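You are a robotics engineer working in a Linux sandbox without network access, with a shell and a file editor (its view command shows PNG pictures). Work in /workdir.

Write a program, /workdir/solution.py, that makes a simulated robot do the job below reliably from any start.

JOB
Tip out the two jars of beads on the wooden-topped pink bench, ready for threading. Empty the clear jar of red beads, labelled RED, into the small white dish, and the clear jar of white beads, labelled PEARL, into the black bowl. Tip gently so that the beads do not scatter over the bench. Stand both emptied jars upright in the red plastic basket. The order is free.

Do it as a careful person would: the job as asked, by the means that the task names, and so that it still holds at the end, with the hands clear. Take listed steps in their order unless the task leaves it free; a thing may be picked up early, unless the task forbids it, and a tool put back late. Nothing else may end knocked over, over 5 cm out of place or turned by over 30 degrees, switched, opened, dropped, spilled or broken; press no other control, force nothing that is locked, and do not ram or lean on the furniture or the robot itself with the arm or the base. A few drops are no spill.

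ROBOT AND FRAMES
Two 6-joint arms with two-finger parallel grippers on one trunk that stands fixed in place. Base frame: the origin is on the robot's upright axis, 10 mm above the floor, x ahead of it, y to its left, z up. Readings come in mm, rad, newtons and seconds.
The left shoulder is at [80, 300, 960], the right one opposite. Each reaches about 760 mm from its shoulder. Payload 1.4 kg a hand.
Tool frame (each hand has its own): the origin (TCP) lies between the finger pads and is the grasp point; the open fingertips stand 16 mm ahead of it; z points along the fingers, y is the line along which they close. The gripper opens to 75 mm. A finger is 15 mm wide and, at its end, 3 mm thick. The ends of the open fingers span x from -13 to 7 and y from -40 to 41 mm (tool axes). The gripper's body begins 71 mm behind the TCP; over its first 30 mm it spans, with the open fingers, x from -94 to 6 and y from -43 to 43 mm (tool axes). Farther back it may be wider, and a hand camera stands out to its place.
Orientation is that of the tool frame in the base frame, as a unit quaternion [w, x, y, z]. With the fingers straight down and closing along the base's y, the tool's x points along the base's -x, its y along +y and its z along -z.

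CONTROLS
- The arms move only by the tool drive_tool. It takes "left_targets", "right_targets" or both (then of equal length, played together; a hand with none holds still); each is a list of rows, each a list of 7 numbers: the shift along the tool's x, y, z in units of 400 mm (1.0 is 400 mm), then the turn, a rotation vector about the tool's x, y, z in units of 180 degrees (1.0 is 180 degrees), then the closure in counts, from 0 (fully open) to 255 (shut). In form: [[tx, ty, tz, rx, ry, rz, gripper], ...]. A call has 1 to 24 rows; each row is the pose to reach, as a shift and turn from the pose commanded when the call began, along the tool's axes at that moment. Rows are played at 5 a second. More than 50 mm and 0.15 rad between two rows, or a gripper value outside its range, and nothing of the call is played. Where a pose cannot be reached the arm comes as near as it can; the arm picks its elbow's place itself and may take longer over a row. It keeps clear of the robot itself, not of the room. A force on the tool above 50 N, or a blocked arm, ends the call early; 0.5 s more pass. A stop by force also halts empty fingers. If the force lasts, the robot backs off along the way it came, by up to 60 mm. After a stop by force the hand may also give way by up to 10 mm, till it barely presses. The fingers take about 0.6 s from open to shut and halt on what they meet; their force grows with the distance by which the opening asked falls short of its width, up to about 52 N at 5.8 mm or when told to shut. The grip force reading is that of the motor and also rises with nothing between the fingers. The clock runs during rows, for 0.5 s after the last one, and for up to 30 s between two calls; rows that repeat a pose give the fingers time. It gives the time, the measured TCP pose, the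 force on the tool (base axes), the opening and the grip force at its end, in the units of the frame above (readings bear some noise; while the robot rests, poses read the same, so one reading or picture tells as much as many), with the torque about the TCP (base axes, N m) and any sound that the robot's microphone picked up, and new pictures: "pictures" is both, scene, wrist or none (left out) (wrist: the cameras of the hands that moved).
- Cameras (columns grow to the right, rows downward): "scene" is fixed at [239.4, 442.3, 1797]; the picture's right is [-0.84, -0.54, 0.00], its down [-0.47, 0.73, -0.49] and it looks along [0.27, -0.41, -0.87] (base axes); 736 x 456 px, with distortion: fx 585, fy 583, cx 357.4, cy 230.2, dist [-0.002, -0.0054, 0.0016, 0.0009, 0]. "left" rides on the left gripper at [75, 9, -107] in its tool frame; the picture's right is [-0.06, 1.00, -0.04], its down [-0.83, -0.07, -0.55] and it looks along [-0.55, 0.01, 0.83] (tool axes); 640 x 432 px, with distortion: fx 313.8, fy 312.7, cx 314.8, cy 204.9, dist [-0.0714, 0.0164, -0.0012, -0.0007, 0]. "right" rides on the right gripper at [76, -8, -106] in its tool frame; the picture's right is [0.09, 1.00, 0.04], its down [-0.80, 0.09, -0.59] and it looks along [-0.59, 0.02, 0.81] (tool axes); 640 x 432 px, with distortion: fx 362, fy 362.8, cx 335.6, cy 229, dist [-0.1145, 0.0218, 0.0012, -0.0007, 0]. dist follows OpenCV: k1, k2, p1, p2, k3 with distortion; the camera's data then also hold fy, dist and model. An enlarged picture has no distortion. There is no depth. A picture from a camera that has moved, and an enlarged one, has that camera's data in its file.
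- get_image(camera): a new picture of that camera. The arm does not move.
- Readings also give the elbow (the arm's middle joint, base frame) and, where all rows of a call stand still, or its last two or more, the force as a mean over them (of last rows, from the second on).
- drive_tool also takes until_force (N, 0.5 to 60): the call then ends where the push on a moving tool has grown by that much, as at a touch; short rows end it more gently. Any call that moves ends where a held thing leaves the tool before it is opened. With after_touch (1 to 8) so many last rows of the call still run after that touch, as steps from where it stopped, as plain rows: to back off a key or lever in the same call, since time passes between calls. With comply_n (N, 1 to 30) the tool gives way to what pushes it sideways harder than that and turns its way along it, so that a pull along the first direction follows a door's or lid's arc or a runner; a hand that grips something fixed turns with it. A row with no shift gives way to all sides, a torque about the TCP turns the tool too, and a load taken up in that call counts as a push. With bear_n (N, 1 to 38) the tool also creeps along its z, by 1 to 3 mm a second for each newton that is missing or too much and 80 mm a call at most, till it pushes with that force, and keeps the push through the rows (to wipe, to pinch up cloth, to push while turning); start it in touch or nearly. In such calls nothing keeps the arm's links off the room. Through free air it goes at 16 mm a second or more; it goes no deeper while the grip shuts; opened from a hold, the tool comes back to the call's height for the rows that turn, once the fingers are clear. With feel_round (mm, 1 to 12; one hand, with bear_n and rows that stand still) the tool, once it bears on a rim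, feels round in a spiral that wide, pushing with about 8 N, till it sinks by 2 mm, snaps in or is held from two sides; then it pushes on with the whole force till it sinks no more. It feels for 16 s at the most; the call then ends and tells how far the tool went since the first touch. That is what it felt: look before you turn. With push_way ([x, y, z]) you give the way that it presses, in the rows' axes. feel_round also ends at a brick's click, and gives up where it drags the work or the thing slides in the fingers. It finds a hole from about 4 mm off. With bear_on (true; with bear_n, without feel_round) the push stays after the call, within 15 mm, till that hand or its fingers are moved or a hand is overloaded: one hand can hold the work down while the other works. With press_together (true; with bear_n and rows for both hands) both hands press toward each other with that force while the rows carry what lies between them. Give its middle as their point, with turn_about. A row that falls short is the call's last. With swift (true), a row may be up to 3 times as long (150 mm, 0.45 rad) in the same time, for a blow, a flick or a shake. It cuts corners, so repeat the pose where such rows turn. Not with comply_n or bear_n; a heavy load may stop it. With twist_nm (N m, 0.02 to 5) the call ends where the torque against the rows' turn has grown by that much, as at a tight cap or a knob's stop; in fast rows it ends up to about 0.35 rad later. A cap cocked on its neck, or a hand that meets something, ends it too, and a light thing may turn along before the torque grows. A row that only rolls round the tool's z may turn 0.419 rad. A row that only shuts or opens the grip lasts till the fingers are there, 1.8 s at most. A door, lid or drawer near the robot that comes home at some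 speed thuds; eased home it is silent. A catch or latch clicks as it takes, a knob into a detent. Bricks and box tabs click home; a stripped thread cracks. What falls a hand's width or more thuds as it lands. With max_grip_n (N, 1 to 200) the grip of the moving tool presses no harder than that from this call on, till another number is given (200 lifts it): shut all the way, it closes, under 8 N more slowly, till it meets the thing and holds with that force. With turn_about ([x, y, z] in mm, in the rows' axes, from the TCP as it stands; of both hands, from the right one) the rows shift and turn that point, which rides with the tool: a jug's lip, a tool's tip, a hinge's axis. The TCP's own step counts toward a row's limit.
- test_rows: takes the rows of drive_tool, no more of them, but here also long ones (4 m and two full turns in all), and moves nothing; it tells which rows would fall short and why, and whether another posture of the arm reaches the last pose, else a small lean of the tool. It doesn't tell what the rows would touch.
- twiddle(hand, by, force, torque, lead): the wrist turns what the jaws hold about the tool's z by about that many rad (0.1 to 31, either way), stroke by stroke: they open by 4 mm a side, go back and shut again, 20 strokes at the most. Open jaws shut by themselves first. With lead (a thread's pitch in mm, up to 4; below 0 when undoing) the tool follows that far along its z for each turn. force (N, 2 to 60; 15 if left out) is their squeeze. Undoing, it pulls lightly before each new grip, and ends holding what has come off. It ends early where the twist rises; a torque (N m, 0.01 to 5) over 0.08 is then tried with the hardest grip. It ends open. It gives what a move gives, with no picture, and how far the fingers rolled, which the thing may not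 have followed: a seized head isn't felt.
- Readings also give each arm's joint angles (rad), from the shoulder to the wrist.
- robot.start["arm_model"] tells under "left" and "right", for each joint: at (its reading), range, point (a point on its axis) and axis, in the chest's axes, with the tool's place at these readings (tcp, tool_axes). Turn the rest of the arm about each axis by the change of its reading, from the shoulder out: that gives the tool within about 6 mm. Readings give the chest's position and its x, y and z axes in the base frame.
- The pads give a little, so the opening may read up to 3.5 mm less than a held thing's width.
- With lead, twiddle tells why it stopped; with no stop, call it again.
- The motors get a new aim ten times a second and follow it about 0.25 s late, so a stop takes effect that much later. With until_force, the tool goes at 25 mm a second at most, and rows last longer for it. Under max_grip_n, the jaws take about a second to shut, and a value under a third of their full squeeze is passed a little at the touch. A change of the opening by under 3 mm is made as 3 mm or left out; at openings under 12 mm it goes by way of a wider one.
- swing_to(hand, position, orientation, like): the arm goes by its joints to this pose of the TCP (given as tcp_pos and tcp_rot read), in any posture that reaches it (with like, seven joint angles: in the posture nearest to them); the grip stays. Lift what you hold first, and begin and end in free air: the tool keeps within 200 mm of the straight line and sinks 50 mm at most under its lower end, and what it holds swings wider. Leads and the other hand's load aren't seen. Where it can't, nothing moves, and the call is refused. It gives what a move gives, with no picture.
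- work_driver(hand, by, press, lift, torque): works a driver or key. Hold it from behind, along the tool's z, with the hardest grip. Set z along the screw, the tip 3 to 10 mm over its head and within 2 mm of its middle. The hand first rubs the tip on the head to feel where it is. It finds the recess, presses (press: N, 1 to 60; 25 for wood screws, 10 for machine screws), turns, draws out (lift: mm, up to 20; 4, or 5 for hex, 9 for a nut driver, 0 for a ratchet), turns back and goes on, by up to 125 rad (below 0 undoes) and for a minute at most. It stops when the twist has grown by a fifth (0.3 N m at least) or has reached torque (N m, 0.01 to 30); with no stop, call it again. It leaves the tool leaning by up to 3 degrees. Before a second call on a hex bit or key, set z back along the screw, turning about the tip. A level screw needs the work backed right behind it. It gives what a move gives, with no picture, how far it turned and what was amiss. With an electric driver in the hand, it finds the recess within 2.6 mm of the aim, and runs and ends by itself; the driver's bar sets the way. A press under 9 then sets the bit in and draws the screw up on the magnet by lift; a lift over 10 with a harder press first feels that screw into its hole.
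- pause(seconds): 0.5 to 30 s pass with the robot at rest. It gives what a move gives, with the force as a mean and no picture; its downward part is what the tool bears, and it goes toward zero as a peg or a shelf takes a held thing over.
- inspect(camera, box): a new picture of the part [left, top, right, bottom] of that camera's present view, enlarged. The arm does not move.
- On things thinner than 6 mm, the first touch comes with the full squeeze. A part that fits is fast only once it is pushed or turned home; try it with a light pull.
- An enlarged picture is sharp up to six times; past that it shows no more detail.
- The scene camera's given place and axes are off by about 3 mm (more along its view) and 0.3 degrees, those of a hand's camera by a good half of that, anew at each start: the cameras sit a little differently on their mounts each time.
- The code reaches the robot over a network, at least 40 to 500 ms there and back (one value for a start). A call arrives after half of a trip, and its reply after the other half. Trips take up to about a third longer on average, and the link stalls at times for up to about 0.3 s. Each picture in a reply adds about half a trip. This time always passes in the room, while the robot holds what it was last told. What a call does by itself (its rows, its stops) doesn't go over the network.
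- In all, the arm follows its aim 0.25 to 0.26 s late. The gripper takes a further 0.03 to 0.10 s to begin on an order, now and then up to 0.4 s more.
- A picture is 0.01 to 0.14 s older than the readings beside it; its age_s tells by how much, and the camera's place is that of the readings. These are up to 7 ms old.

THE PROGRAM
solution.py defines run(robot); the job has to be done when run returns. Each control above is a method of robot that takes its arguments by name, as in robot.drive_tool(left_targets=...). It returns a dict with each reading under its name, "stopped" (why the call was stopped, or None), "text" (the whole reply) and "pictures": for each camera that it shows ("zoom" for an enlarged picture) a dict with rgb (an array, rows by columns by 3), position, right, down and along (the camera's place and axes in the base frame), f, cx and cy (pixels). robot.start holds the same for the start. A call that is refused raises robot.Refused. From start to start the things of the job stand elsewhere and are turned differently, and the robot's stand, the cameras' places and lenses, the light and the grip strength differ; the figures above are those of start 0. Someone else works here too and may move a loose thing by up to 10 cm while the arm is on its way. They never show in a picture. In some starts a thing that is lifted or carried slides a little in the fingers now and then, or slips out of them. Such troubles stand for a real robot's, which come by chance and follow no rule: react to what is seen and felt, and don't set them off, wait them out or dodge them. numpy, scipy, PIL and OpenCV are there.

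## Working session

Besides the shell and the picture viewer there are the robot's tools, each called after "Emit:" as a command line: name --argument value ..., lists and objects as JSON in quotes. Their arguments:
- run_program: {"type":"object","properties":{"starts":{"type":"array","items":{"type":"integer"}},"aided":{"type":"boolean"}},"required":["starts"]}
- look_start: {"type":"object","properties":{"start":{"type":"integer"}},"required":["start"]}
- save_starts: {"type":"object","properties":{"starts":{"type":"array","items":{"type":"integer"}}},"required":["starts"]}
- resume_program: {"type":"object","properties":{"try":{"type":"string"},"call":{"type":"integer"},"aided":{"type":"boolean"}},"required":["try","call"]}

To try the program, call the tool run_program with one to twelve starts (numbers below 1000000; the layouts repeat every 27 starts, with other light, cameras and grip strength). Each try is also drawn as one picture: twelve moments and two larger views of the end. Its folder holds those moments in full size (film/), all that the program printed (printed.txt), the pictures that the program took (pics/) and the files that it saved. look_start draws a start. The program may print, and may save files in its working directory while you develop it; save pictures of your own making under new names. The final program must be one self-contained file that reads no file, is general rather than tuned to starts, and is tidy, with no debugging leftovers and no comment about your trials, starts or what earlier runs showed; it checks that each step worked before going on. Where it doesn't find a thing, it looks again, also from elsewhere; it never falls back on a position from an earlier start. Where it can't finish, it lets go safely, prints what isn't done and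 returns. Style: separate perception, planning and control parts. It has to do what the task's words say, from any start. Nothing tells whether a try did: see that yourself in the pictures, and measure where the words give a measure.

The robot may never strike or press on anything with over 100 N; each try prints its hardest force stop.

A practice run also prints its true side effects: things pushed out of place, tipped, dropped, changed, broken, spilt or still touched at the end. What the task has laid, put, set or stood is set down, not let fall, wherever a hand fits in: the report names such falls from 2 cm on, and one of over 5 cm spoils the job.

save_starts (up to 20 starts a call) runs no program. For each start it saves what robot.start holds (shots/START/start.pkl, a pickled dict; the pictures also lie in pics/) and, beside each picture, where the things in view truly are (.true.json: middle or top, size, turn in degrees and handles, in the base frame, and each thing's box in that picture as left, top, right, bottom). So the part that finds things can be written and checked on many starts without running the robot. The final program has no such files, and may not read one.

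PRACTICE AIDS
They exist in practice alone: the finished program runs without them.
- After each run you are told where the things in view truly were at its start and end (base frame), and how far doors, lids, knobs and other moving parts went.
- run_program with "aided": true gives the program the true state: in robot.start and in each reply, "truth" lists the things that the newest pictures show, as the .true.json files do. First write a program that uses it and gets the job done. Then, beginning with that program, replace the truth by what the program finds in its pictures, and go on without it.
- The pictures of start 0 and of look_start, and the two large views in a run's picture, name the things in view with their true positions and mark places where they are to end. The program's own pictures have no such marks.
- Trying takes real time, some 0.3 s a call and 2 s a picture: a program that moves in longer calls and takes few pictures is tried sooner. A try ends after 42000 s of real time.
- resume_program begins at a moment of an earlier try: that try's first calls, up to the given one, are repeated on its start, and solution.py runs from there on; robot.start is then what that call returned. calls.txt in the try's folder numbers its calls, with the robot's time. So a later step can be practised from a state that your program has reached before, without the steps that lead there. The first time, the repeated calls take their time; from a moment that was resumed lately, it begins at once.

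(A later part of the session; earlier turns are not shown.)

```bash
cd /workdir && cat build.sh && wc -l parts/*.py && ls runs | tail -20
```

```text
#!/bin/bash
cd /workdir
if [ "$1" = final ]; then cat parts/*.py | grep -v '#dbg$' > solution.py; else cat parts/*.py $1 dev/harness.py > solution.py; fi
python3 -m py_compile solution.py && wc -l solution.py
   293 parts/a_model.py
   134 parts/b1_views.py
   265 parts/b2_things.py
   123 parts/b3_fit.py
   122 parts/b4_bench.py
   147 parts/b5_survey.py
   221 parts/c1_world.py
   168 parts/c2_plan.py
   155 parts/d_control.py
   403 parts/e_job.py
  2031 total
013_start159
013_start161
014_start176
014_start178
014_start179
014_start180
014_start182
014_start186
015_start190
015_start203
015_start209
015_start212
015_start213
015_start214
016_start218
016_start226
016_start227
016_start237
016_start240
016_start267
```

```bash
cd /workdir && cat parts/d_control.py parts/e_job.py
```

```text
# ------------------------------------------------------------------- control

class Arm:
    """Drives one arm along paths of postures, making up for its friction and its give."""

    STIFFNESS = np.array([80.0, 80, 80, 40, 20, 20])  # N m per rad
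    SWING_PLAY = 0.15 * DEG                           # of the first joint, to each side

    def __init__(self, robot, hand):
        self.robot, self.hand = robot, hand
        self.model = ArmModel(robot.start, hand)
        self.reply = robot.start
        self.command = self.model.tool_reading(robot.start)
        self.closure = 0
        self.load = 0.0
        self.drag = np.zeros(6)  # -1 to 1: the way in which each joint last pushed against its friction
        self.trim = np.zeros(6)
        self.swing = self.angles[0]

    @property
    def angles(self):
        return self.model.motor_angles(self.reply[f"{self.hand}_joint angles"])

    @property
    def link_angles(self):
        """The motor angles with the play of the first joint taken up."""
        return np.r_[self.swing, self.angles[1:]]

    @property
    def posture(self):
        return self.link_angles + self.model.misreading(self.angles, self.load)

    @property
    def tool(self):
        return self.model.forward(self.posture)

    @property
    def opening(self):
        return self.reply[f"{self.hand}_opening"]

    @property
    def holds_something(self):
        return self.closure > 0 and self.opening > 45

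    def _take(self, reply):
        self.reply = reply
        self.swing = np.clip(self.swing, self.angles[0] - self.SWING_PLAY, self.angles[0] + self.SWING_PLAY)

    def _play(self, commands, **options):
        """Send the commands, with more in between where a step is too long for one row."""
        poses = [self.command]
        for command in commands:
            poses += list(straight(poses[-1], command, int(stride(inverse(poses[-1]) @ command) / 42) + 2)[1:])
        for first in range(1, len(poses), 24):
            self._send(np.array(poses[first:first + 24]), options)

    def _send(self, commands, options):
        steps = inverse(self.command) @ commands
        rows = np.c_[steps[:, :3, 3] / 400, to_rotvec(steps[:, :3, :3]) / np.pi, np.full(len(steps), self.closure)]
        try:
            self._take(self.robot.drive_tool(**{f"{self.hand}_targets": rows.tolist()}, **options))
        except self.robot.Refused as refusal:
            raise StepFailed(f"the {self.hand} arm refused a move: {refusal}") from refusal
        self.command = commands[-1]
        if self.reply["stopped"] or "out of reach" in self.reply["text"]:
            reason = self.reply["stopped"] or "a pose was out of reach"
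            say('STOP', self.reply["text"])  #dbg
            self.regain_command()
            raise Hindered(f"the {self.hand} arm stopped: {reason}")

    def regain_command(self):
        """Make the commanded pose a known one; an interrupted call of either arm resets it."""
        self.command = self.model.tool_reading(self.reply)
        self.drag, self.trim = np.zeros(6), np.zeros(6)
        place, turn, joints = (self.reply[f"{self.hand}_{key}"] for key in ("tcp_pos", "tcp_rot", "joint angles"))
        with suppress(self.robot.Refused):
            self._take(self.robot.swing_to(hand=self.hand, position=place, orientation=turn, like=joints))

    def _commands(self, angles):
        """Tool poses to command so that the motors come to these angles."""
        own, loaded = self.model.weight_torque(angles), self.model.weight_torque(angles, self.load)
        friction = ([4, 2, 2, 6, 7, 5] + np.abs(loaded) * [0, 1.2, 1.2, 0, 0, 0]) / 1000
        drags = []
        for step in np.diff(np.r_[[self.angles], angles], axis=0):
            self.drag = np.clip(self.drag + step / 0.005, -1, 1)
            drags.append(self.drag)
        aims = angles + friction * drags - (loaded - own) / self.STIFFNESS + self.trim
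        return self.model.nominal(np.clip(aims, self.model.low + 0.01, self.model.high - 0.01))

    def _learn(self, wanted):
        """Trim the commands by the part of the joints' lag that shows at the tool."""
        jacobian = self.model.jacobian(wanted) * np.c_[[1, 1, 1, 200, 200, 200]]
        effect = jacobian.T @ jacobian
        lag = np.linalg.solve(effect + 40 ** 2 * np.eye(6), effect @ (wanted - self.angles))
        self.trim = np.clip(0.95 * self.trim + 0.5 * lag, -0.03, 0.03)

    def _run(self, postures, learn):
        angles = postures - self.model.misreading(postures, self.load)
        angles[:, 0] += np.clip(np.diff(np.r_[self.swing, angles[:, 0]]) * 20, -self.SWING_PLAY, self.SWING_PLAY)
        self._play(self._commands(angles))
        if learn:
            self._learn(angles[-1])
        self.reply['want'] = (postures[-1], self.posture, self.trim, self.drag, self.load)  #dbg

    def follow(self, path, pace=25.0, learn=True):
        """Move through the postures, by about `pace` mm a row, easing in and out."""
        path = np.r_[[self.posture], np.reshape(path, (-1, 6))]
        path = np.concatenate([np.linspace(a, b, 12) for a, b in zip(path, path[1:])])
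        tools = self.model.nominal(path)
        way = np.r_[0, np.cumsum(stride(inverse(tools[:-1]) @ tools[1:]))]
        count = int(way[-1] / pace) + 2
        strides = np.r_[0.5, np.ones(count - 2), 0.5]
        stations = np.cumsum(strides) * way[-1] / strides.sum()
        rows = stack(*(np.interp(stations, way, joint) for joint in path.T))
        for part in np.array_split(rows, -(-count // 20)):
            self._run(part, learn)

    def move_straight(self, tool, pace=12.0, learn=True):
        path = self.model.solve(straight(self.tool, tool))[1:]
        if self.model.leeway(path[-1]) < -0.1:
            raise Hindered(f"the {self.hand} hand cannot reach its aim")
        self.follow(path, pace, learn)

    def settle(self, tool, tolerance=3.0, tries=3):
        """Nudge the tool until it rests within the tolerance of the pose."""
        for _ in range(tries):
            if norm(self.tool[:3, 3] - tool[:3, 3]) <= tolerance:
                break
            self.move_straight(tool)

    def lower(self, tool, extra=24.0):
        """Lower the tool until what it holds stands on something, at most `extra` mm beyond the pose."""
        heights = [np.inf, np.inf]
        for height in np.arange(12, -extra - 1, -4):
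            self.move_straight(shifted(tool, height * UP), 6, learn=False)
            heights.append(self.tool[2, 3])
            if heights[-3] - heights[-1] < 3:
                break
        say('  lower', np.round(heights[2:] - tool[2, 3], 1))  #dbg
        self.load, self.drag, self.trim = 0.0, np.zeros(6), np.zeros(6)
        self._play(self._commands(np.array([self.angles] * 2)))

    def grip(self, newtons):
        self.closure = 255
        self._play(np.array([self.command] * 7), max_grip_n=newtons)

    def release(self):
        self.closure = 0
        self._play(np.array([self.command] * 4))

    def look(self):
        picture = self.robot.get_image(camera=self.hand)["pictures"][self.hand]
        return HandView(picture, self.model, self.angles, self.link_angles, self.load)



# ----------------------------------------------------------------------- job

class Job:
    """Surveys the bench, then takes each jar through its steps."""

    MOST_STEPS, MOST_LOOKS = 30, 3

    def __init__(self, robot):
        self.robot = robot
        self.arms = {hand: Arm(robot, hand) for hand in HANDS}
        self.models = [arm.model for arm in self.arms.values()]
        self.scene_error = Estimate(np.zeros(6), [0.3 * DEG] * 3 + [3, 3, 5])
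        self.survey = Survey()
        self.watch = None
        self.room = self.high_air = Room.unseen(self.models)
        self.random = np.random.default_rng(0)
        self.workers = []               # the models of the arms near enough to the work
        self.arm = None                 # the arm that is out of its rest
        self.held = self.grasp = None   # the jar in its hand, and the tool's pose in that jar's frame
        self.emptied = set()            # jars that have been tipped out
        self.tipped = set()             # jars that have been tipped, if perhaps in vain
        self.missing = {}               # things that have to be found again, and how often each was looked for
        self.trusted = set()            # things that seemed moved once, and were not
        self.disturbed = False          # whether the bench has changed since it was last looked over
        self.snags = []                 # tool poses at which a hand was hindered

    @property
    def standing(self):
        return [thing for thing in self.survey.things if thing is not self.held]

    @property
    def carried(self):
        return self.held.spheres(self.grasp) if self.held else NOTHING

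    @property
    def unfinished(self):
        return [jar for jar in self.survey.jars if jar is self.held or jar in self.missing or jar.fallen
                or jar not in self.emptied or not self.survey.in_basket(jar)]

    @property
    def sought(self):
        return [thing for thing, looks in self.missing.items() if looks < self.MOST_LOOKS]

    def planner(self, jar):
        vessel = None if jar in self.emptied else self.survey.vessel_for(jar)
        return Planner(self.workers, self.room, self.survey, self.snags, jar, vessel)

    # Looking

    def _without_arms(self, view, arms):
        for arm in arms:
            centres, radii = arm.model.spheres(arm.posture, self.carried if arm is self.arm else NOTHING)
            view.hide(centres, radii + 6)
        return view

    def scene_view(self):
        picture = self.robot.get_image(camera="scene")["pictures"]["scene"]
        picture['state'] = [a.posture for a in self.arms.values()], self.scene_error.value.copy()  #dbg
        return self._without_arms(SceneView(picture, self.scene_error), self.arms.values())

    def hand_view(self):
        return self._without_arms(self.arm.look(), [arm for arm in self.arms.values() if arm is not self.arm])

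    def lookout_views(self, model, middle, count):
        """Views of the bench around `middle` from fresh postures of one arm."""
        self.use(model.hand)
        views = []
        space = Space(model, [self.high_air, self.room])
        for posture in plan_lookouts(space, self.hand_view(), middle, count, self.random):
            with suppress(StepFailed):
                self.go_to(posture)
                views.append(self.hand_view())
        return views

    def survey_bench(self):
        for arm in self.arms.values():
            self.rise(arm)
        self.survey.glance(self.scene_view())
        self.workers = [model for model in self.models if norm((self.survey.middle - model.base)[:2]) < 800]
        for tries_left in (2, 1, 0):
            for model in self.workers:
                self.survey.views += self.lookout_views(model, self.survey.middle, 13 - 3 * len(self.workers))
            try:
                self.survey.measure()
                break
            except StepFailed:
                if not tries_left:
                    raise
        self.watch = Watch(self.survey.views[0], self.survey)
        self.survey.views.clear()
        self.room = Room.surveyed(self.models, self.survey.bench, self.survey.things)

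    def miss(self, things, reason):
        self.missing = dict.fromkeys(things, 0) | self.missing
        self.disturbed = True
        raise StepFailed(reason)

    def look_at_hold(self):
        """See how the jar sits in the fingers; gives the hand's view past the jar, and whether it has slid."""
        view = self.hand_view()
        grasp, match = NearJar(self.held, view).held(self.grasp)
        say('  seat', (grasp_numbers(grasp) - grasp_numbers(self.grasp)) / [DEG, 1, 1, DEG], round(match, 2), self.arm.opening)  #dbg
        slide = np.abs(grasp_numbers(grasp) - grasp_numbers(self.grasp))
        if match > NearJar.FAIR_MATCH:
            self.grasp = grasp
        view.hide(apply(view.tool, self.carried[:, :3]), self.carried[:, 3])
        return view, self.grasp is grasp and np.any(slide > [6 * DEG, 8, 8, 6 * DEG])

    def look_around(self, aim=None):
        """Check that the jar sits as it sat, and the things stand where they stood, above all the one aimed at."""
        view, slid = self.look_at_hold() if self.held else (self.hand_view(), False)
        scene = self.scene_view()
        snap(self, [scene, view])  #dbg
        if self.watch.bared(scene).sum() > 60:
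            self.miss(self.watch.gone(scene, self.standing), "something on the bench has been moved")
        if aim and aim not in self.trusted and self.survey.has_left(aim, [scene, view], self.standing):
            self.miss([aim], f"the {aim.name} has been moved")
        if slid:
            raise StepFailed(f"the {self.held.name} has slid in the fingers")
        return view

    def look_again(self):
        """Get out of the scene camera's way and find what is missing, with a free hand also from elsewhere."""
        if self.held and any(self.missing[thing] for thing in self.sought):
            self.free_hand()
        spot = np.mean([thing.foot for thing in self.sought or self.standing], 0)
        views = []
        if self.held:
            self.go_to(plan_standby(self.space, self.grasp, self.watch.view.eye, spot, self.random), 25)
        else:
            views += self.lookout_views(min(self.workers, key=lambda model: norm(spot - model.base)), spot, 4)
            self.go_to(REST)
        scene = self.scene_view()
        snap(self, [scene])  #dbg
        self.missing = dict.fromkeys(self.watch.gone(scene, self.standing), 0) | self.missing
        for thing in [thing for thing in self.standing if thing in self.sought]:
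            before = thing.foot
            self.missing[thing] += 1
            others = set(self.standing) - set(self.missing)
            if self.survey.find_again(thing, views + [scene], 150 * self.missing[thing], others):
                del self.missing[thing]
                self.trusted |= {thing} if norm(thing.foot - before) < 6 else set()
        for thing in self.standing:
            self.watch.forget(thing)
        self.survey.bench.add_clutter(scene, self.watch.covered(scene))
        self.watch = Watch(scene, self.survey)
        self.room = Room.surveyed(self.models, self.survey.bench, self.survey.things)
        self.disturbed = False

    # Moving

    @property
    def space(self):
        return Space(self.arm.model, [self.room] + (self.standing if self.watch else []), self.carried)

    def rise(self, arm):
        """Lift a hand straight up from where it starts, and fold the arm."""
        start = arm.tool
        outward = rot(2, bearing(start[:3, 3] - arm.model.base))
        half = pose(outward @ rot(1, 172 * DEG), np.r_[start[:2, 3], 990])
        high = pose(outward @ rot(1, 140 * DEG), np.r_[start[:2, 3], 1110])
        path = arm.model.solve(np.r_[straight(start, half), straight(half, high)])
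        arm.follow(np.r_[path, Router(Space(arm.model, [self.room]), path[-1], REST, self.random).path()], 33)

    def use(self, hand):
        """Make this hand, or none, the one at work; the other one goes to its rest."""
        if self.arm is self.arms.get(hand):
            return
        if self.arm:
            self.go_to(REST)
        self.arm = self.arms.get(hand)
        if self.arm:
            self.arm.regain_command()

    def route(self, goal, margin=Router.MARGIN):
        upright = self.grasp[2, :3] if self.held else None
        return Router(self.space, self.arm.posture, goal, self.random, upright).path(margin)

    def go_to(self, posture, pace=33):
        self.arm.follow(self.route(posture), pace)

    def travel(self, tool, aim):
        """Bring the tool to a pose, with a look around before the last stretch."""
        path = self.route(self.arm.model.solve(tool))
        path = np.concatenate([np.linspace(a, b, 20) for a, b in zip(path, path[1:])])
        far = np.flatnonzero(norm(self.arm.model.forward(path)[:, :3, 3] - tool[:3, 3]) > 110)
        if len(far):
            self.arm.follow(path[:far[-1] + 1])
            self.look_around(aim)
            path = path[far[-1]:]
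        self.arm.follow(path, 15)
        self.arm.settle(tool)

    def let_go(self, jar):
        """Open the hand and draw it back from the jar."""
        arm = self.arm
        if self.held:
            self.survey.stand(jar, (arm.tool @ inverse(self.grasp))[:3, 3])
        self.held, arm.load = None, 0.0
        arm.release()
        if jar.distance(arm.tool[:3, 3]) < 8:
            stand = jar.facing(arm.tool[:3, 2], jar.foot)
            arm.move_straight(stand @ stand_off(inverse(stand) @ arm.tool, self.survey.hemmed_in(jar)), 6)

    # Steps

    def close_in(self, jar, step, back):
        """Guide the open fingers from the stand-off around the jar by the hand's camera; gives the jar's pose."""
        arm, grasp = self.arm, step.grasp
        foot, match = NearJar(jar, self.look_around()).standing(jar.foot, 6)
        say('  servo', foot - jar.foot, round(match, 2))  #dbg
        if match < NearJar.FAIR_MATCH or norm(foot - jar.foot) > 24:
            if jar not in self.trusted:
                self.miss([jar], f"the {jar.name} is not where it stood")
            foot = jar.foot
        for share in (0.9, 0.6, 0.3, 0) if norm((foot - jar.foot)[:2]) > 6 else (0.6, 0.3, 0):
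            stand = pose(step.target[:3, :3], foot)
            arm.move_straight(reach_for(arm.model, stand, grasp + share * (back - grasp)), 6)
            seen, match = NearJar(jar, self.hand_view()).standing(foot, 3)
            say('  servo', seen - foot, round(match, 2))  #dbg
            if match > NearJar.FAIR_MATCH and norm(seen - foot) < 12:
                foot = seen
        jar.put(np.r_[foot, 0])
        knuckle = arm.tool[:3, 3] - arm.model.tool[2] * arm.tool[:3, 2]
        arm.settle(reach_for(arm.model, jar.facing(foot - knuckle, foot), grasp))
        return jar.facing(arm.tool[:3, 2], foot)

    def pick(self, jar, step):
        arm, high = self.arm, self.survey.hemmed_in(jar)
        back = stand_off(step.grasp, high)
        self.travel(step.target @ back, None if jar.fallen else jar)
        stand = self.close_in(jar, step, back)
        snap(self, [self.hand_view()])  #dbg
        say('  at', (inverse(stand) @ arm.tool)[:3, 3], step.grasp[:3, 3], 'bend', arm.angles[2] - arm.model.crank)  #dbg
        if np.any(np.abs(inverse(stand) @ arm.tool)[:3, 3] > [30, 8, jar.height]):
            raise Hindered(f"the fingers did not get around the {jar.name}")
        arm.grip(25 if is_pinch(step.grasp) else 200)
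        say('  grip', arm.opening)  #dbg
        if not arm.holds_something:
            self.snags.append(arm.tool)
            self.miss([jar], f"the fingers missed the {jar.name}")
        self.held, self.grasp = jar, side_grasp(*grasp_numbers(inverse(stand) @ arm.tool))
        self.watch.forget(jar)
        arm.load = Jar.EMPTY_WEIGHT if jar in self.emptied else Jar.FULL_WEIGHT
        arm.move_straight(lifted(stand, high) @ self.grasp, 6)
        self.look_at_hold()
        snap(self, [0])  #dbg

    def pour(self, jar, step):
        arm, vessel = self.arm, self.survey.vessel_for(jar)
        jars = pour_poses(jar, vessel, *step.target, Planner.TILTS)

        def path():
            return arm.model.solve(jars @ self.grasp)

        def tilt():
            return np.arccos(arm.tool[2, :3] @ self.grasp[2, :3])

        self.travel(jars[0] @ self.grasp, vessel)
        self.look_around(vessel)
        try:
            arm.follow(path()[:4], 12)
            self.look_around(vessel)
            if arm.model.leeway(path()[3:-1]).min() < 0:
                raise StepFailed(f"the {jar.name} cannot be tipped as it now sits in the fingers")
            arm.settle(jars[3] @ self.grasp)
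            self.watch.forget(vessel)
            arm.follow(path()[3:], 5)
            arm.load = Jar.EMPTY_WEIGHT
            self.robot.pause(seconds=1)
            self.look_at_hold()
            snap(self, [0])  #dbg
            say('  tilt', tilt() / DEG)  #dbg
            if tilt() < 113 * DEG:
                raise StepFailed(f"the {jar.name} was not tipped far enough")
        finally:
            if arm.holds_something:
                arm.follow(path()[:1 + np.sum(Planner.TILTS[1:] < tilt())][::-1], 15)
        if jar not in self.tipped and self.survey.looks_empty(vessel, self.scene_view()):
            self.tipped.add(jar)
            raise StepFailed(f"no beads show in the {vessel.name}")
        self.emptied.add(jar)

    def put_down(self, jar, step):
        arm = self.arm
        above = lifted(step.target, high=step.action == "stow") @ self.grasp
        if step.action == "stow":
            self.travel(above, self.survey.basket)
            self.look_around(self.survey.basket)
        elif is_pinch(self.grasp):
            arm.follow(self.route(arm.model.solve(above), margin=10), 7)
            self.look_at_hold()
        else:
            self.travel(above, None)
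            self.look_around()
        arm.lower(step.target @ self.grasp)
        snap(self, [self.hand_view()])  #dbg
        self.let_go(jar)
        foot, match = NearJar(jar, self.hand_view()).standing(jar.foot, 6)
        snap(self, [0])  #dbg
        say('  stands', foot - jar.foot, round(match, 2), 'aim', step.target[:3, 3] - foot)  #dbg
        if match < NearJar.FAIR_MATCH or norm(foot - jar.foot) > 24:
            self.miss([jar], f"the {jar.name} is not seen upright where it was put")
        self.survey.stand(jar, foot)

    def free_hand(self):
        """Stand the held jar on the bench."""
        step = self.planner(self.held).way_out(self.arm.model, self.grasp)
        self.put_down(self.held, step)

    def next_step(self):
        """The jar that is safest to go on with and its next step, or None if there is none."""
        planners = [self.planner(jar) for jar in ([self.held] if self.held else self.unfinished)]
        steps = [(planner.jar, planner.next_step(self.arm.hand, self.grasp) if self.held else planner.next_step())
                 for planner in planners if not {planner.jar, planner.vessel or self.survey.basket} & set(self.missing)]
        return min((item for item in steps if item[1].risk < Planner.MOST_RISK), key=lambda item: item[1].risk,
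                   default=None)

    def take_step(self, jar, step):
        say('STEP', len(REC.log), jar.name, describe(step, self.arms[step.hand].model))  #dbg
        self.use(step.hand)
        try:
            {"pick": self.pick, "pour": self.pour}.get(step.action, self.put_down)(jar, step)
        except StepFailed as failure:
            if isinstance(failure, Hindered) and self.arm.holds_something == bool(self.held):
                self.snags.append(self.arm.tool)
            if not self.held:
                self.let_go(jar)
            raise

    def check_hold(self):
        if self.held and not self.arm.holds_something:
            jar = self.held
            self.missing[jar] = 0
            self.let_go(jar)
            raise StepFailed(f"the {jar.name} has slipped out of the fingers")

    def inspect(self):
        """Look the bench over once more unless the scene camera sees both jars stand finished in the basket."""
        views = [self.scene_view()]
        finished = [jar for jar in self.survey.jars if jar not in self.unfinished]
        seen = [jar for jar in finished if self.survey.find_again(jar, views, 20, self.standing)]
        if seen != self.survey.jars:
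            self.miss(set(self.survey.jars) - set(seen), "a jar is not seen in the basket")

    def work(self):
        """Take steps until there is none left to take, and end with the hands at rest."""
        self.survey_bench()
        inspected = False
        for _ in range(self.MOST_STEPS):
            try:
                self.check_hold()
                if self.disturbed or self.sought:
                    self.look_again()
                elif step := self.next_step():
                    inspected = False
                    self.take_step(*step)
                elif self.held:
                    self.free_hand()
                else:
                    self.use(None)
                    if inspected:
                        return
                    inspected = True
                    self.inspect()
            except StepFailed as failure:
                say('FAILED', failure)  #dbg
                print(f"Planning anew: {failure}.")
        raise StepFailed("too many steps have failed")

    def give_up(self):
        """Stand a held jar on the bench, and take the hands away."""
        for _ in range(3):
            with suppress(StepFailed):
                self.check_hold()
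                if self.held and self.disturbed:
                    self.look_again()
                if self.held:
                    self.free_hand()
                self.use(None)

    def report(self):
        """Print what is not done."""
        scene = self.scene_view()
        snap(self, [scene])  #dbg
        for jar in self.survey.jars:
            vessel = self.survey.vessel_for(jar)
            if jar not in self.emptied or self.survey.looks_empty(vessel, scene):
                print(f"Not done: no beads have been tipped into the {vessel.name}.")
            if jar in self.unfinished:
                print(f"Not done: the {jar.name} does not stand empty in the basket.")


def run(robot):
    job = Job(robot)
    try:
        job.work()
    except StepFailed as failure:
        print(f"Giving up: {failure}.")
        job.give_up()
    job.report()
```

```bash
cd /workdir && ./build.sh && cat parts/a_model.py
```

```text
2065 solution.py
"""Tip the two jars of beads into their dishes and stand the jars in the basket.

Perception  surveys the bench with all cameras, calibrates the arms against the
            pictures, finds the things of the job and maps everything else.
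Planning    searches grasps, pours, places and paths for the best clearance.
Control     makes the soft arms follow those paths.
Job         runs the steps, looks again before each one and checks it afterwards.

Units are mm and rad, in the base frame; poses are 4 x 4 matrices.
"""
from contextlib import suppress
from dataclasses import dataclass
from functools import cached_property
from itertools import combinations, product

import cv2
import numpy as np
from scipy import ndimage
from scipy.spatial.transform import Rotation

DEG = np.pi / 180
UP = np.array([0.0, 0.0, 1.0])
HANDS = ("left", "right")


class StepFailed(Exception):
    """A step could not be done, or its check did not pass."""


class Hindered(StepFailed):
    """A hand did not get where it should, so that another way is worth a try."""


# ------------------------------------------------------------------ geometry

def norm(vectors):
    return np.sqrt((np.asarray(vectors) ** 2).sum(-1))


def unit(vectors):
    return vectors / np.maximum(norm(vectors), 1e-9)[..., None]


def ramp(values, zero, one):
    return np.clip((values - zero) / (one - zero), 0, 1)


def stack(*coordinates):
    return np.stack(np.broadcast_arrays(*coordinates), -1).astype(float)


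def level(heading):
    """The horizontal unit vector with this heading."""
    return stack(np.cos(heading), np.sin(heading), 0.0)


def bearing(vectors):
    return np.arctan2(vectors[..., 1], vectors[..., 0])


def rot(axis, angle):
    """Rotation matrices about the x, y or z axis (0, 1 or 2)."""
    matrix = np.zeros(np.shape(angle) + (3, 3))
    i, j = (axis + 1) % 3, (axis + 2) % 3
    matrix[..., axis, axis] = 1
    matrix[..., i, i] = matrix[..., j, j] = np.cos(angle)
    matrix[..., j, i] = np.sin(angle)
    matrix[..., i, j] = -matrix[..., j, i]
    return matrix


def from_rotvec(vector):
    return Rotation.from_rotvec(vector).as_matrix()


def to_rotvec(matrix):
    return Rotation.from_matrix(matrix).as_rotvec()


def pose(rotation, position):
    matrix = np.zeros(np.broadcast_shapes(np.shape(rotation)[:-2], np.shape(position)[:-1]) + (4, 4))
    matrix[..., :3, :3], matrix[..., :3, 3], matrix[..., 3, 3] = rotation, position, 1
    return matrix


def shifted(poses, shift):
    return pose(poses[..., :3, :3], poses[..., :3, 3] + shift)


def inverse(poses):
    return np.linalg.inv(poses)


def apply(poses, points):
    """Points (n x 3) given in the frames of the poses, in the outer frame."""
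    return points @ np.swapaxes(poses[..., :3, :3], -1, -2) + poses[..., None, :3, 3]


def stride(moves):
    """The size of moves in mm, where a turn counts as its arc at 300 mm."""
    return np.maximum(norm(moves[..., :3, 3]), 300 * norm(to_rotvec(moves[..., :3, :3])))


def straight(start, end, count=24):
    """Poses along the straight line between two poses."""
    share = np.linspace(0, 1, count)[:, None]
    turn = to_rotvec(start[:3, :3].T @ end[:3, :3])
    return pose(start[:3, :3] @ from_rotvec(share * turn), (1 - share) * start[:3, 3] + share * end[:3, 3])


def circle(radius, height, count):
    return radius * level(np.arange(count) * 2 * np.pi / count) + height * UP


def grid(*axes):
    """All combinations of the values, one axis of the result for each."""
    return stack(*np.meshgrid(*axes, indexing="ij"))


class Estimate:
    """Numbers that are fitted to the pictures, with the mean and the spread expected of them."""

    def __init__(self, mean, spread):
        self.mean, self.spread = np.array(mean, float), np.array(spread, float)
        self.value = self.mean.copy()


# --------------------------------------------------------------- robot model

class ArmModel:
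    """Kinematics, shape and reading errors of one arm.

    A posture is the six true joint angles; the motors read slightly different ones.
    """

    # Joint offsets, sag per N m of weight, shift of the arm, turn and shift of the camera.
    ERROR_MEAN = np.r_[np.zeros(6), np.array([0, 0.07, 0.05, 0.32, 0.95, 0]) * DEG, np.zeros(9)]
    ERROR_SPREAD = np.r_[np.array([0.5, 0.7, 1, 3, 2, 3, 0, 0.03, 0.04, 0.1, 0.4, 0]) * DEG,
                         [3] * 3, [0.2 * DEG] * 3, [2] * 3]
    LINK_RADII = np.array([38, 38, 40, 45, 38, 38, 38, 38, 38, 38])

    def __init__(self, start, hand):
        data = start["arm_model"][hand]
        self.hand = hand
        self.side = np.sign(data["axis"][0][2])
        points = np.array(data["point"]) + start["chest position"]
        tcp = np.array(data["tcp"]) + start["chest position"]
        at = self.motor_angles(data["at"])
        self.base = np.r_[points[0, :2], points[1, 2]]
        self.shoulder = norm(points[1, :2] - points[0, :2])
        self.upper, self.fore = norm(points[3] - points[1]), norm(points[4] - points[3])
        forearm = rot(2, -at[0]) @ (points[4] - points[3])
        self.crank = at[1] + at[2] - np.arctan2(forearm[0], forearm[2])
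        wrist_axes = rot(2, at[0]) @ rot(1, at[1:4].sum())
        self.wrist = (points[5] - points[4]) @ wrist_axes[:, 2]
        tool_axes = wrist_axes @ rot(0, at[4]) @ rot(2, at[5])
        self.tool = tool_axes.T @ (tcp - points[4] - self.wrist * wrist_axes[:, 2])
        self.low, self.high = np.sort([self.motor_angles(end) for end in np.transpose(data["range"])], 0)
        self.low[2] = self.crank + 0.05  # the elbow stays bent
        self.calibration = Estimate(self.ERROR_MEAN, self.ERROR_SPREAD)
        self.error = self.calibration.value
        levers = self.jacobian(at)[:3]
        self.error_to_shift = np.c_[-levers, -levers * self.weight_torque(at), np.eye(3)]
        self.mount = inverse(self.tool_reading(start)) @ camera_pose(start["pictures"][hand])
        self.hand_spheres = self._hand_spheres()

    def _hand_spheres(self):
        """Spheres (x, y, z, radius) in the tool frame that cover the open hand and its camera."""
        finger = [(0, 12, 4), (-2, 4, 5), (-10, -2, 5), (0, -8, 7), (-18, -14, 7), (-4, -24, 10), (-32, -28, 9),
                  (-20, -38, 12), (-7, -46, 14), (-50, -42, 10), (-8, -62, 15), (-32, -60, 15), (-56, -62, 14),
                  (-82, -64, 13)]
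        spheres = [(x, side * (37 + r), z, r) for x, z, r in finger for side in (1, -1)]
        spheres += [(x, y, -80, 19) for x in (-78, -44, -10) for y in (26, -26)]
        spheres += [(-76, 0, -92, 22), (-12, 0, -80, 19)] + [(-44, 0, z, 31) for z in (-100, -125, -150, -175)]
        camera = self.mount[:3, 3] - 21 * self.mount[:3, 2]
        spheres += [(*point, 9) for point in np.linspace([-5, 0, -128], camera, 7)[:-1]] + [(*camera, 16)]
        return np.array(spheres, float)

    def motor_angles(self, joints):
        """The robot's seven readings as six angles that turn alike on both arms."""
        return np.array([self.side * joints[0], joints[1], joints[3], joints[4],
                         self.side * (joints[5] - np.pi / 2), self.side * joints[6]])

    def tool_reading(self, reply):
        w, x, y, z = reply[f"{self.hand}_tcp_rot"]
        return pose(Rotation.from_quat([x, y, z, w]).as_matrix(), reply[f"{self.hand}_tcp_pos"])

    def _links(self, angles):
        """Length and lean from the upright of the upper arm, the forearm and the wrist."""
        return ((self.upper, angles[..., 1]), (self.fore, angles[..., 1] + angles[..., 2] - self.crank),
                (self.wrist, angles[..., 1:4].sum(-1)))

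    def _chain(self, angles):
        """Tool pose, the points shoulder, elbow, wrist and knuckle, and the wrist's axes."""
        outward = level(angles[..., 0])
        points = [self.base + self.shoulder * outward]
        for length, lean in self._links(angles):
            points.append(points[-1] + length * (np.sin(lean)[..., None] * outward + np.cos(lean)[..., None] * UP))
        wrist_axes = rot(2, angles[..., 0]) @ rot(1, angles[..., 1:4].sum(-1))
        axes = wrist_axes @ rot(0, angles[..., 4]) @ rot(2, angles[..., 5])
        return pose(axes, points[-1] + axes @ self.tool), points, wrist_axes

    def nominal(self, angles):
        """The tool pose that the robot itself reckons from these motor angles."""
        return self._chain(angles)[0]

    def jacobian(self, angles):
        """Tool shift (3 rows) and turn (3 rows) for each joint's turn."""
        here, there = self.nominal(angles), self.nominal(angles + 1e-4 * np.eye(6))
        return 1e4 * np.c_[there[:, :3, 3] - here[:3, 3], to_rotvec(there[:, :3, :3] @ here[:3, :3].T)].T

    def weight_torque(self, angles, load=0.0):
        """Joint torques (N m) from the arm's own weight and a load (N) at the tool."""
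        def energy(at):
            tool, points, _ = self._chain(at)
            hand = apply(tool, np.array([[-44.0, 0, -100]]))[..., 0, :]
            weights = zip((12.3, 7.1, 6.1, 5.9, load), (*points[1:], hand, tool[..., :3, 3]))
            return sum(newtons * point[..., 2] / 1000 for newtons, point in weights)
        return 1e4 * (energy(angles)[..., None] - energy(angles[..., None, :] + 1e-4 * np.eye(6)))

    def misreading(self, angles, load=0.0):
        """True joint angles less motor angles."""
        return self.error[:6] + self.error[6:12] * self.weight_torque(angles, load)

    @property
    def shift(self):
        """How far the whole arm seems moved, given that the tool's place reads about right at the start."""
        return self.error_to_shift @ self.error[:15]

    def shift_at(self, postures, lead=-0.075):
        """The shift fades as the elbow straightens, which can then neither add reach nor take it away."""
        bend = postures[..., 2] - self.crank
        lean = postures[..., 1] + bend / 2
        gain = np.sin(lean) * (level(postures[..., 0]) @ self.shift) + np.cos(lean) * self.shift[2]
        return self.shift * ramp(20 * (bend + lead * np.sign(gain)), 0, np.abs(gain) + 1e-6)[..., None]

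    @property
    def mount_error(self):
        return pose(from_rotvec(self.error[15:18]), self.error[18:21])

    def forward(self, postures):
        return shifted(self.nominal(postures), self.shift_at(postures))

    def solve(self, tools):
        """Postures for tool poses. Out of reach the elbow is straight, which has no leeway."""
        return self._solve_nominal(shifted(tools, -self.shift_at(self._solve_nominal(tools), lead=0.075)))

    def _solve_nominal(self, tools):
        axes = tools[..., :3, :3]
        knuckle = tools[..., :3, 3] - axes @ self.tool - self.base
        swing = bearing(knuckle)
        local = rot(2, -swing) @ axes
        lean = np.arctan2(local[..., 0, 2], local[..., 2, 2]) % (2 * np.pi)
        out = norm(knuckle[..., :2]) - self.shoulder - self.wrist * np.sin(lean)
        up = knuckle[..., 2] - self.wrist * np.cos(lean)
        cosine = (out ** 2 + up ** 2 - self.upper ** 2 - self.fore ** 2) / (2 * self.upper * self.fore)
        bend = np.arccos(np.clip(cosine, -1, 1))
        lift = np.arctan2(out, up) - np.arctan2(self.fore * np.sin(bend), self.upper + self.fore * np.cos(bend))
        return stack(swing, lift, bend + self.crank, lean - lift - bend - self.crank,
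                     np.arcsin(np.clip(-local[..., 1, 2], -1, 1)), np.arctan2(local[..., 1, 0], local[..., 1, 1]))

    def leeway(self, postures):
        """How far the postures are from a joint's limit, a straight elbow, or a wrist over the arm's base."""
        angles = postures - self.error[:6] - self.error[6:12] * [0, 9, 6, 1, 0, 0]
        spare = np.minimum(angles - self.low, self.high - angles).min(-1)
        out = self.shoulder + sum(length * np.sin(lean) for length, lean in self._links(postures))
        bend = np.minimum(angles, postures)[..., 2] - self.crank
        return np.min([spare, bend - 0.12, (out - 35) / 200], 0)

    def spheres(self, postures, carried):
        """Centres and radii of the spheres of the hand, of what it carries, and of the links."""
        tool, (shoulder, elbow, wrist, knuckle), wrist_axes = self._chain(postures)
        back = -wrist_axes[..., 0]
        links = [knuckle + 65 * back, (knuckle + wrist) / 2 + 35 * back, wrist]
        links += [elbow + share * (wrist - elbow) for share in (0, 0.2, 0.4, 0.6, 0.8)]
        links += [shoulder + share * (elbow - shoulder) for share in (0.6, 0.8)]
        riding = np.r_[self.hand_spheres, carried]
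        centres = np.concatenate([apply(tool, riding[:, :3]), np.stack(links, -2)], -2)
        return centres + self.shift_at(postures)[..., None, :], np.r_[riding[:, 3], self.LINK_RADII]

    def upper_arm_distance(self, postures, points):
        """Distance of points from this arm's own base and upper arm."""
        shoulder, elbow = (point[..., None, :] for point in self._chain(postures)[1][:2])
        along = np.clip(((points - shoulder) * (elbow - shoulder)).sum(-1) / self.upper ** 2, 0, 1)
        upper_arm = norm(points - shoulder - along[..., None] * (elbow - shoulder)) - 35
        offset = points - self.base
        return np.minimum(upper_arm, np.hypot(norm(offset[..., :2]), np.maximum(offset[..., 2], 0)) - 50)


def camera_pose(picture):
    left, _, right = np.linalg.svd(np.c_[picture["right"], picture["down"], picture["along"]])
    return pose(left @ right, picture["position"])
```

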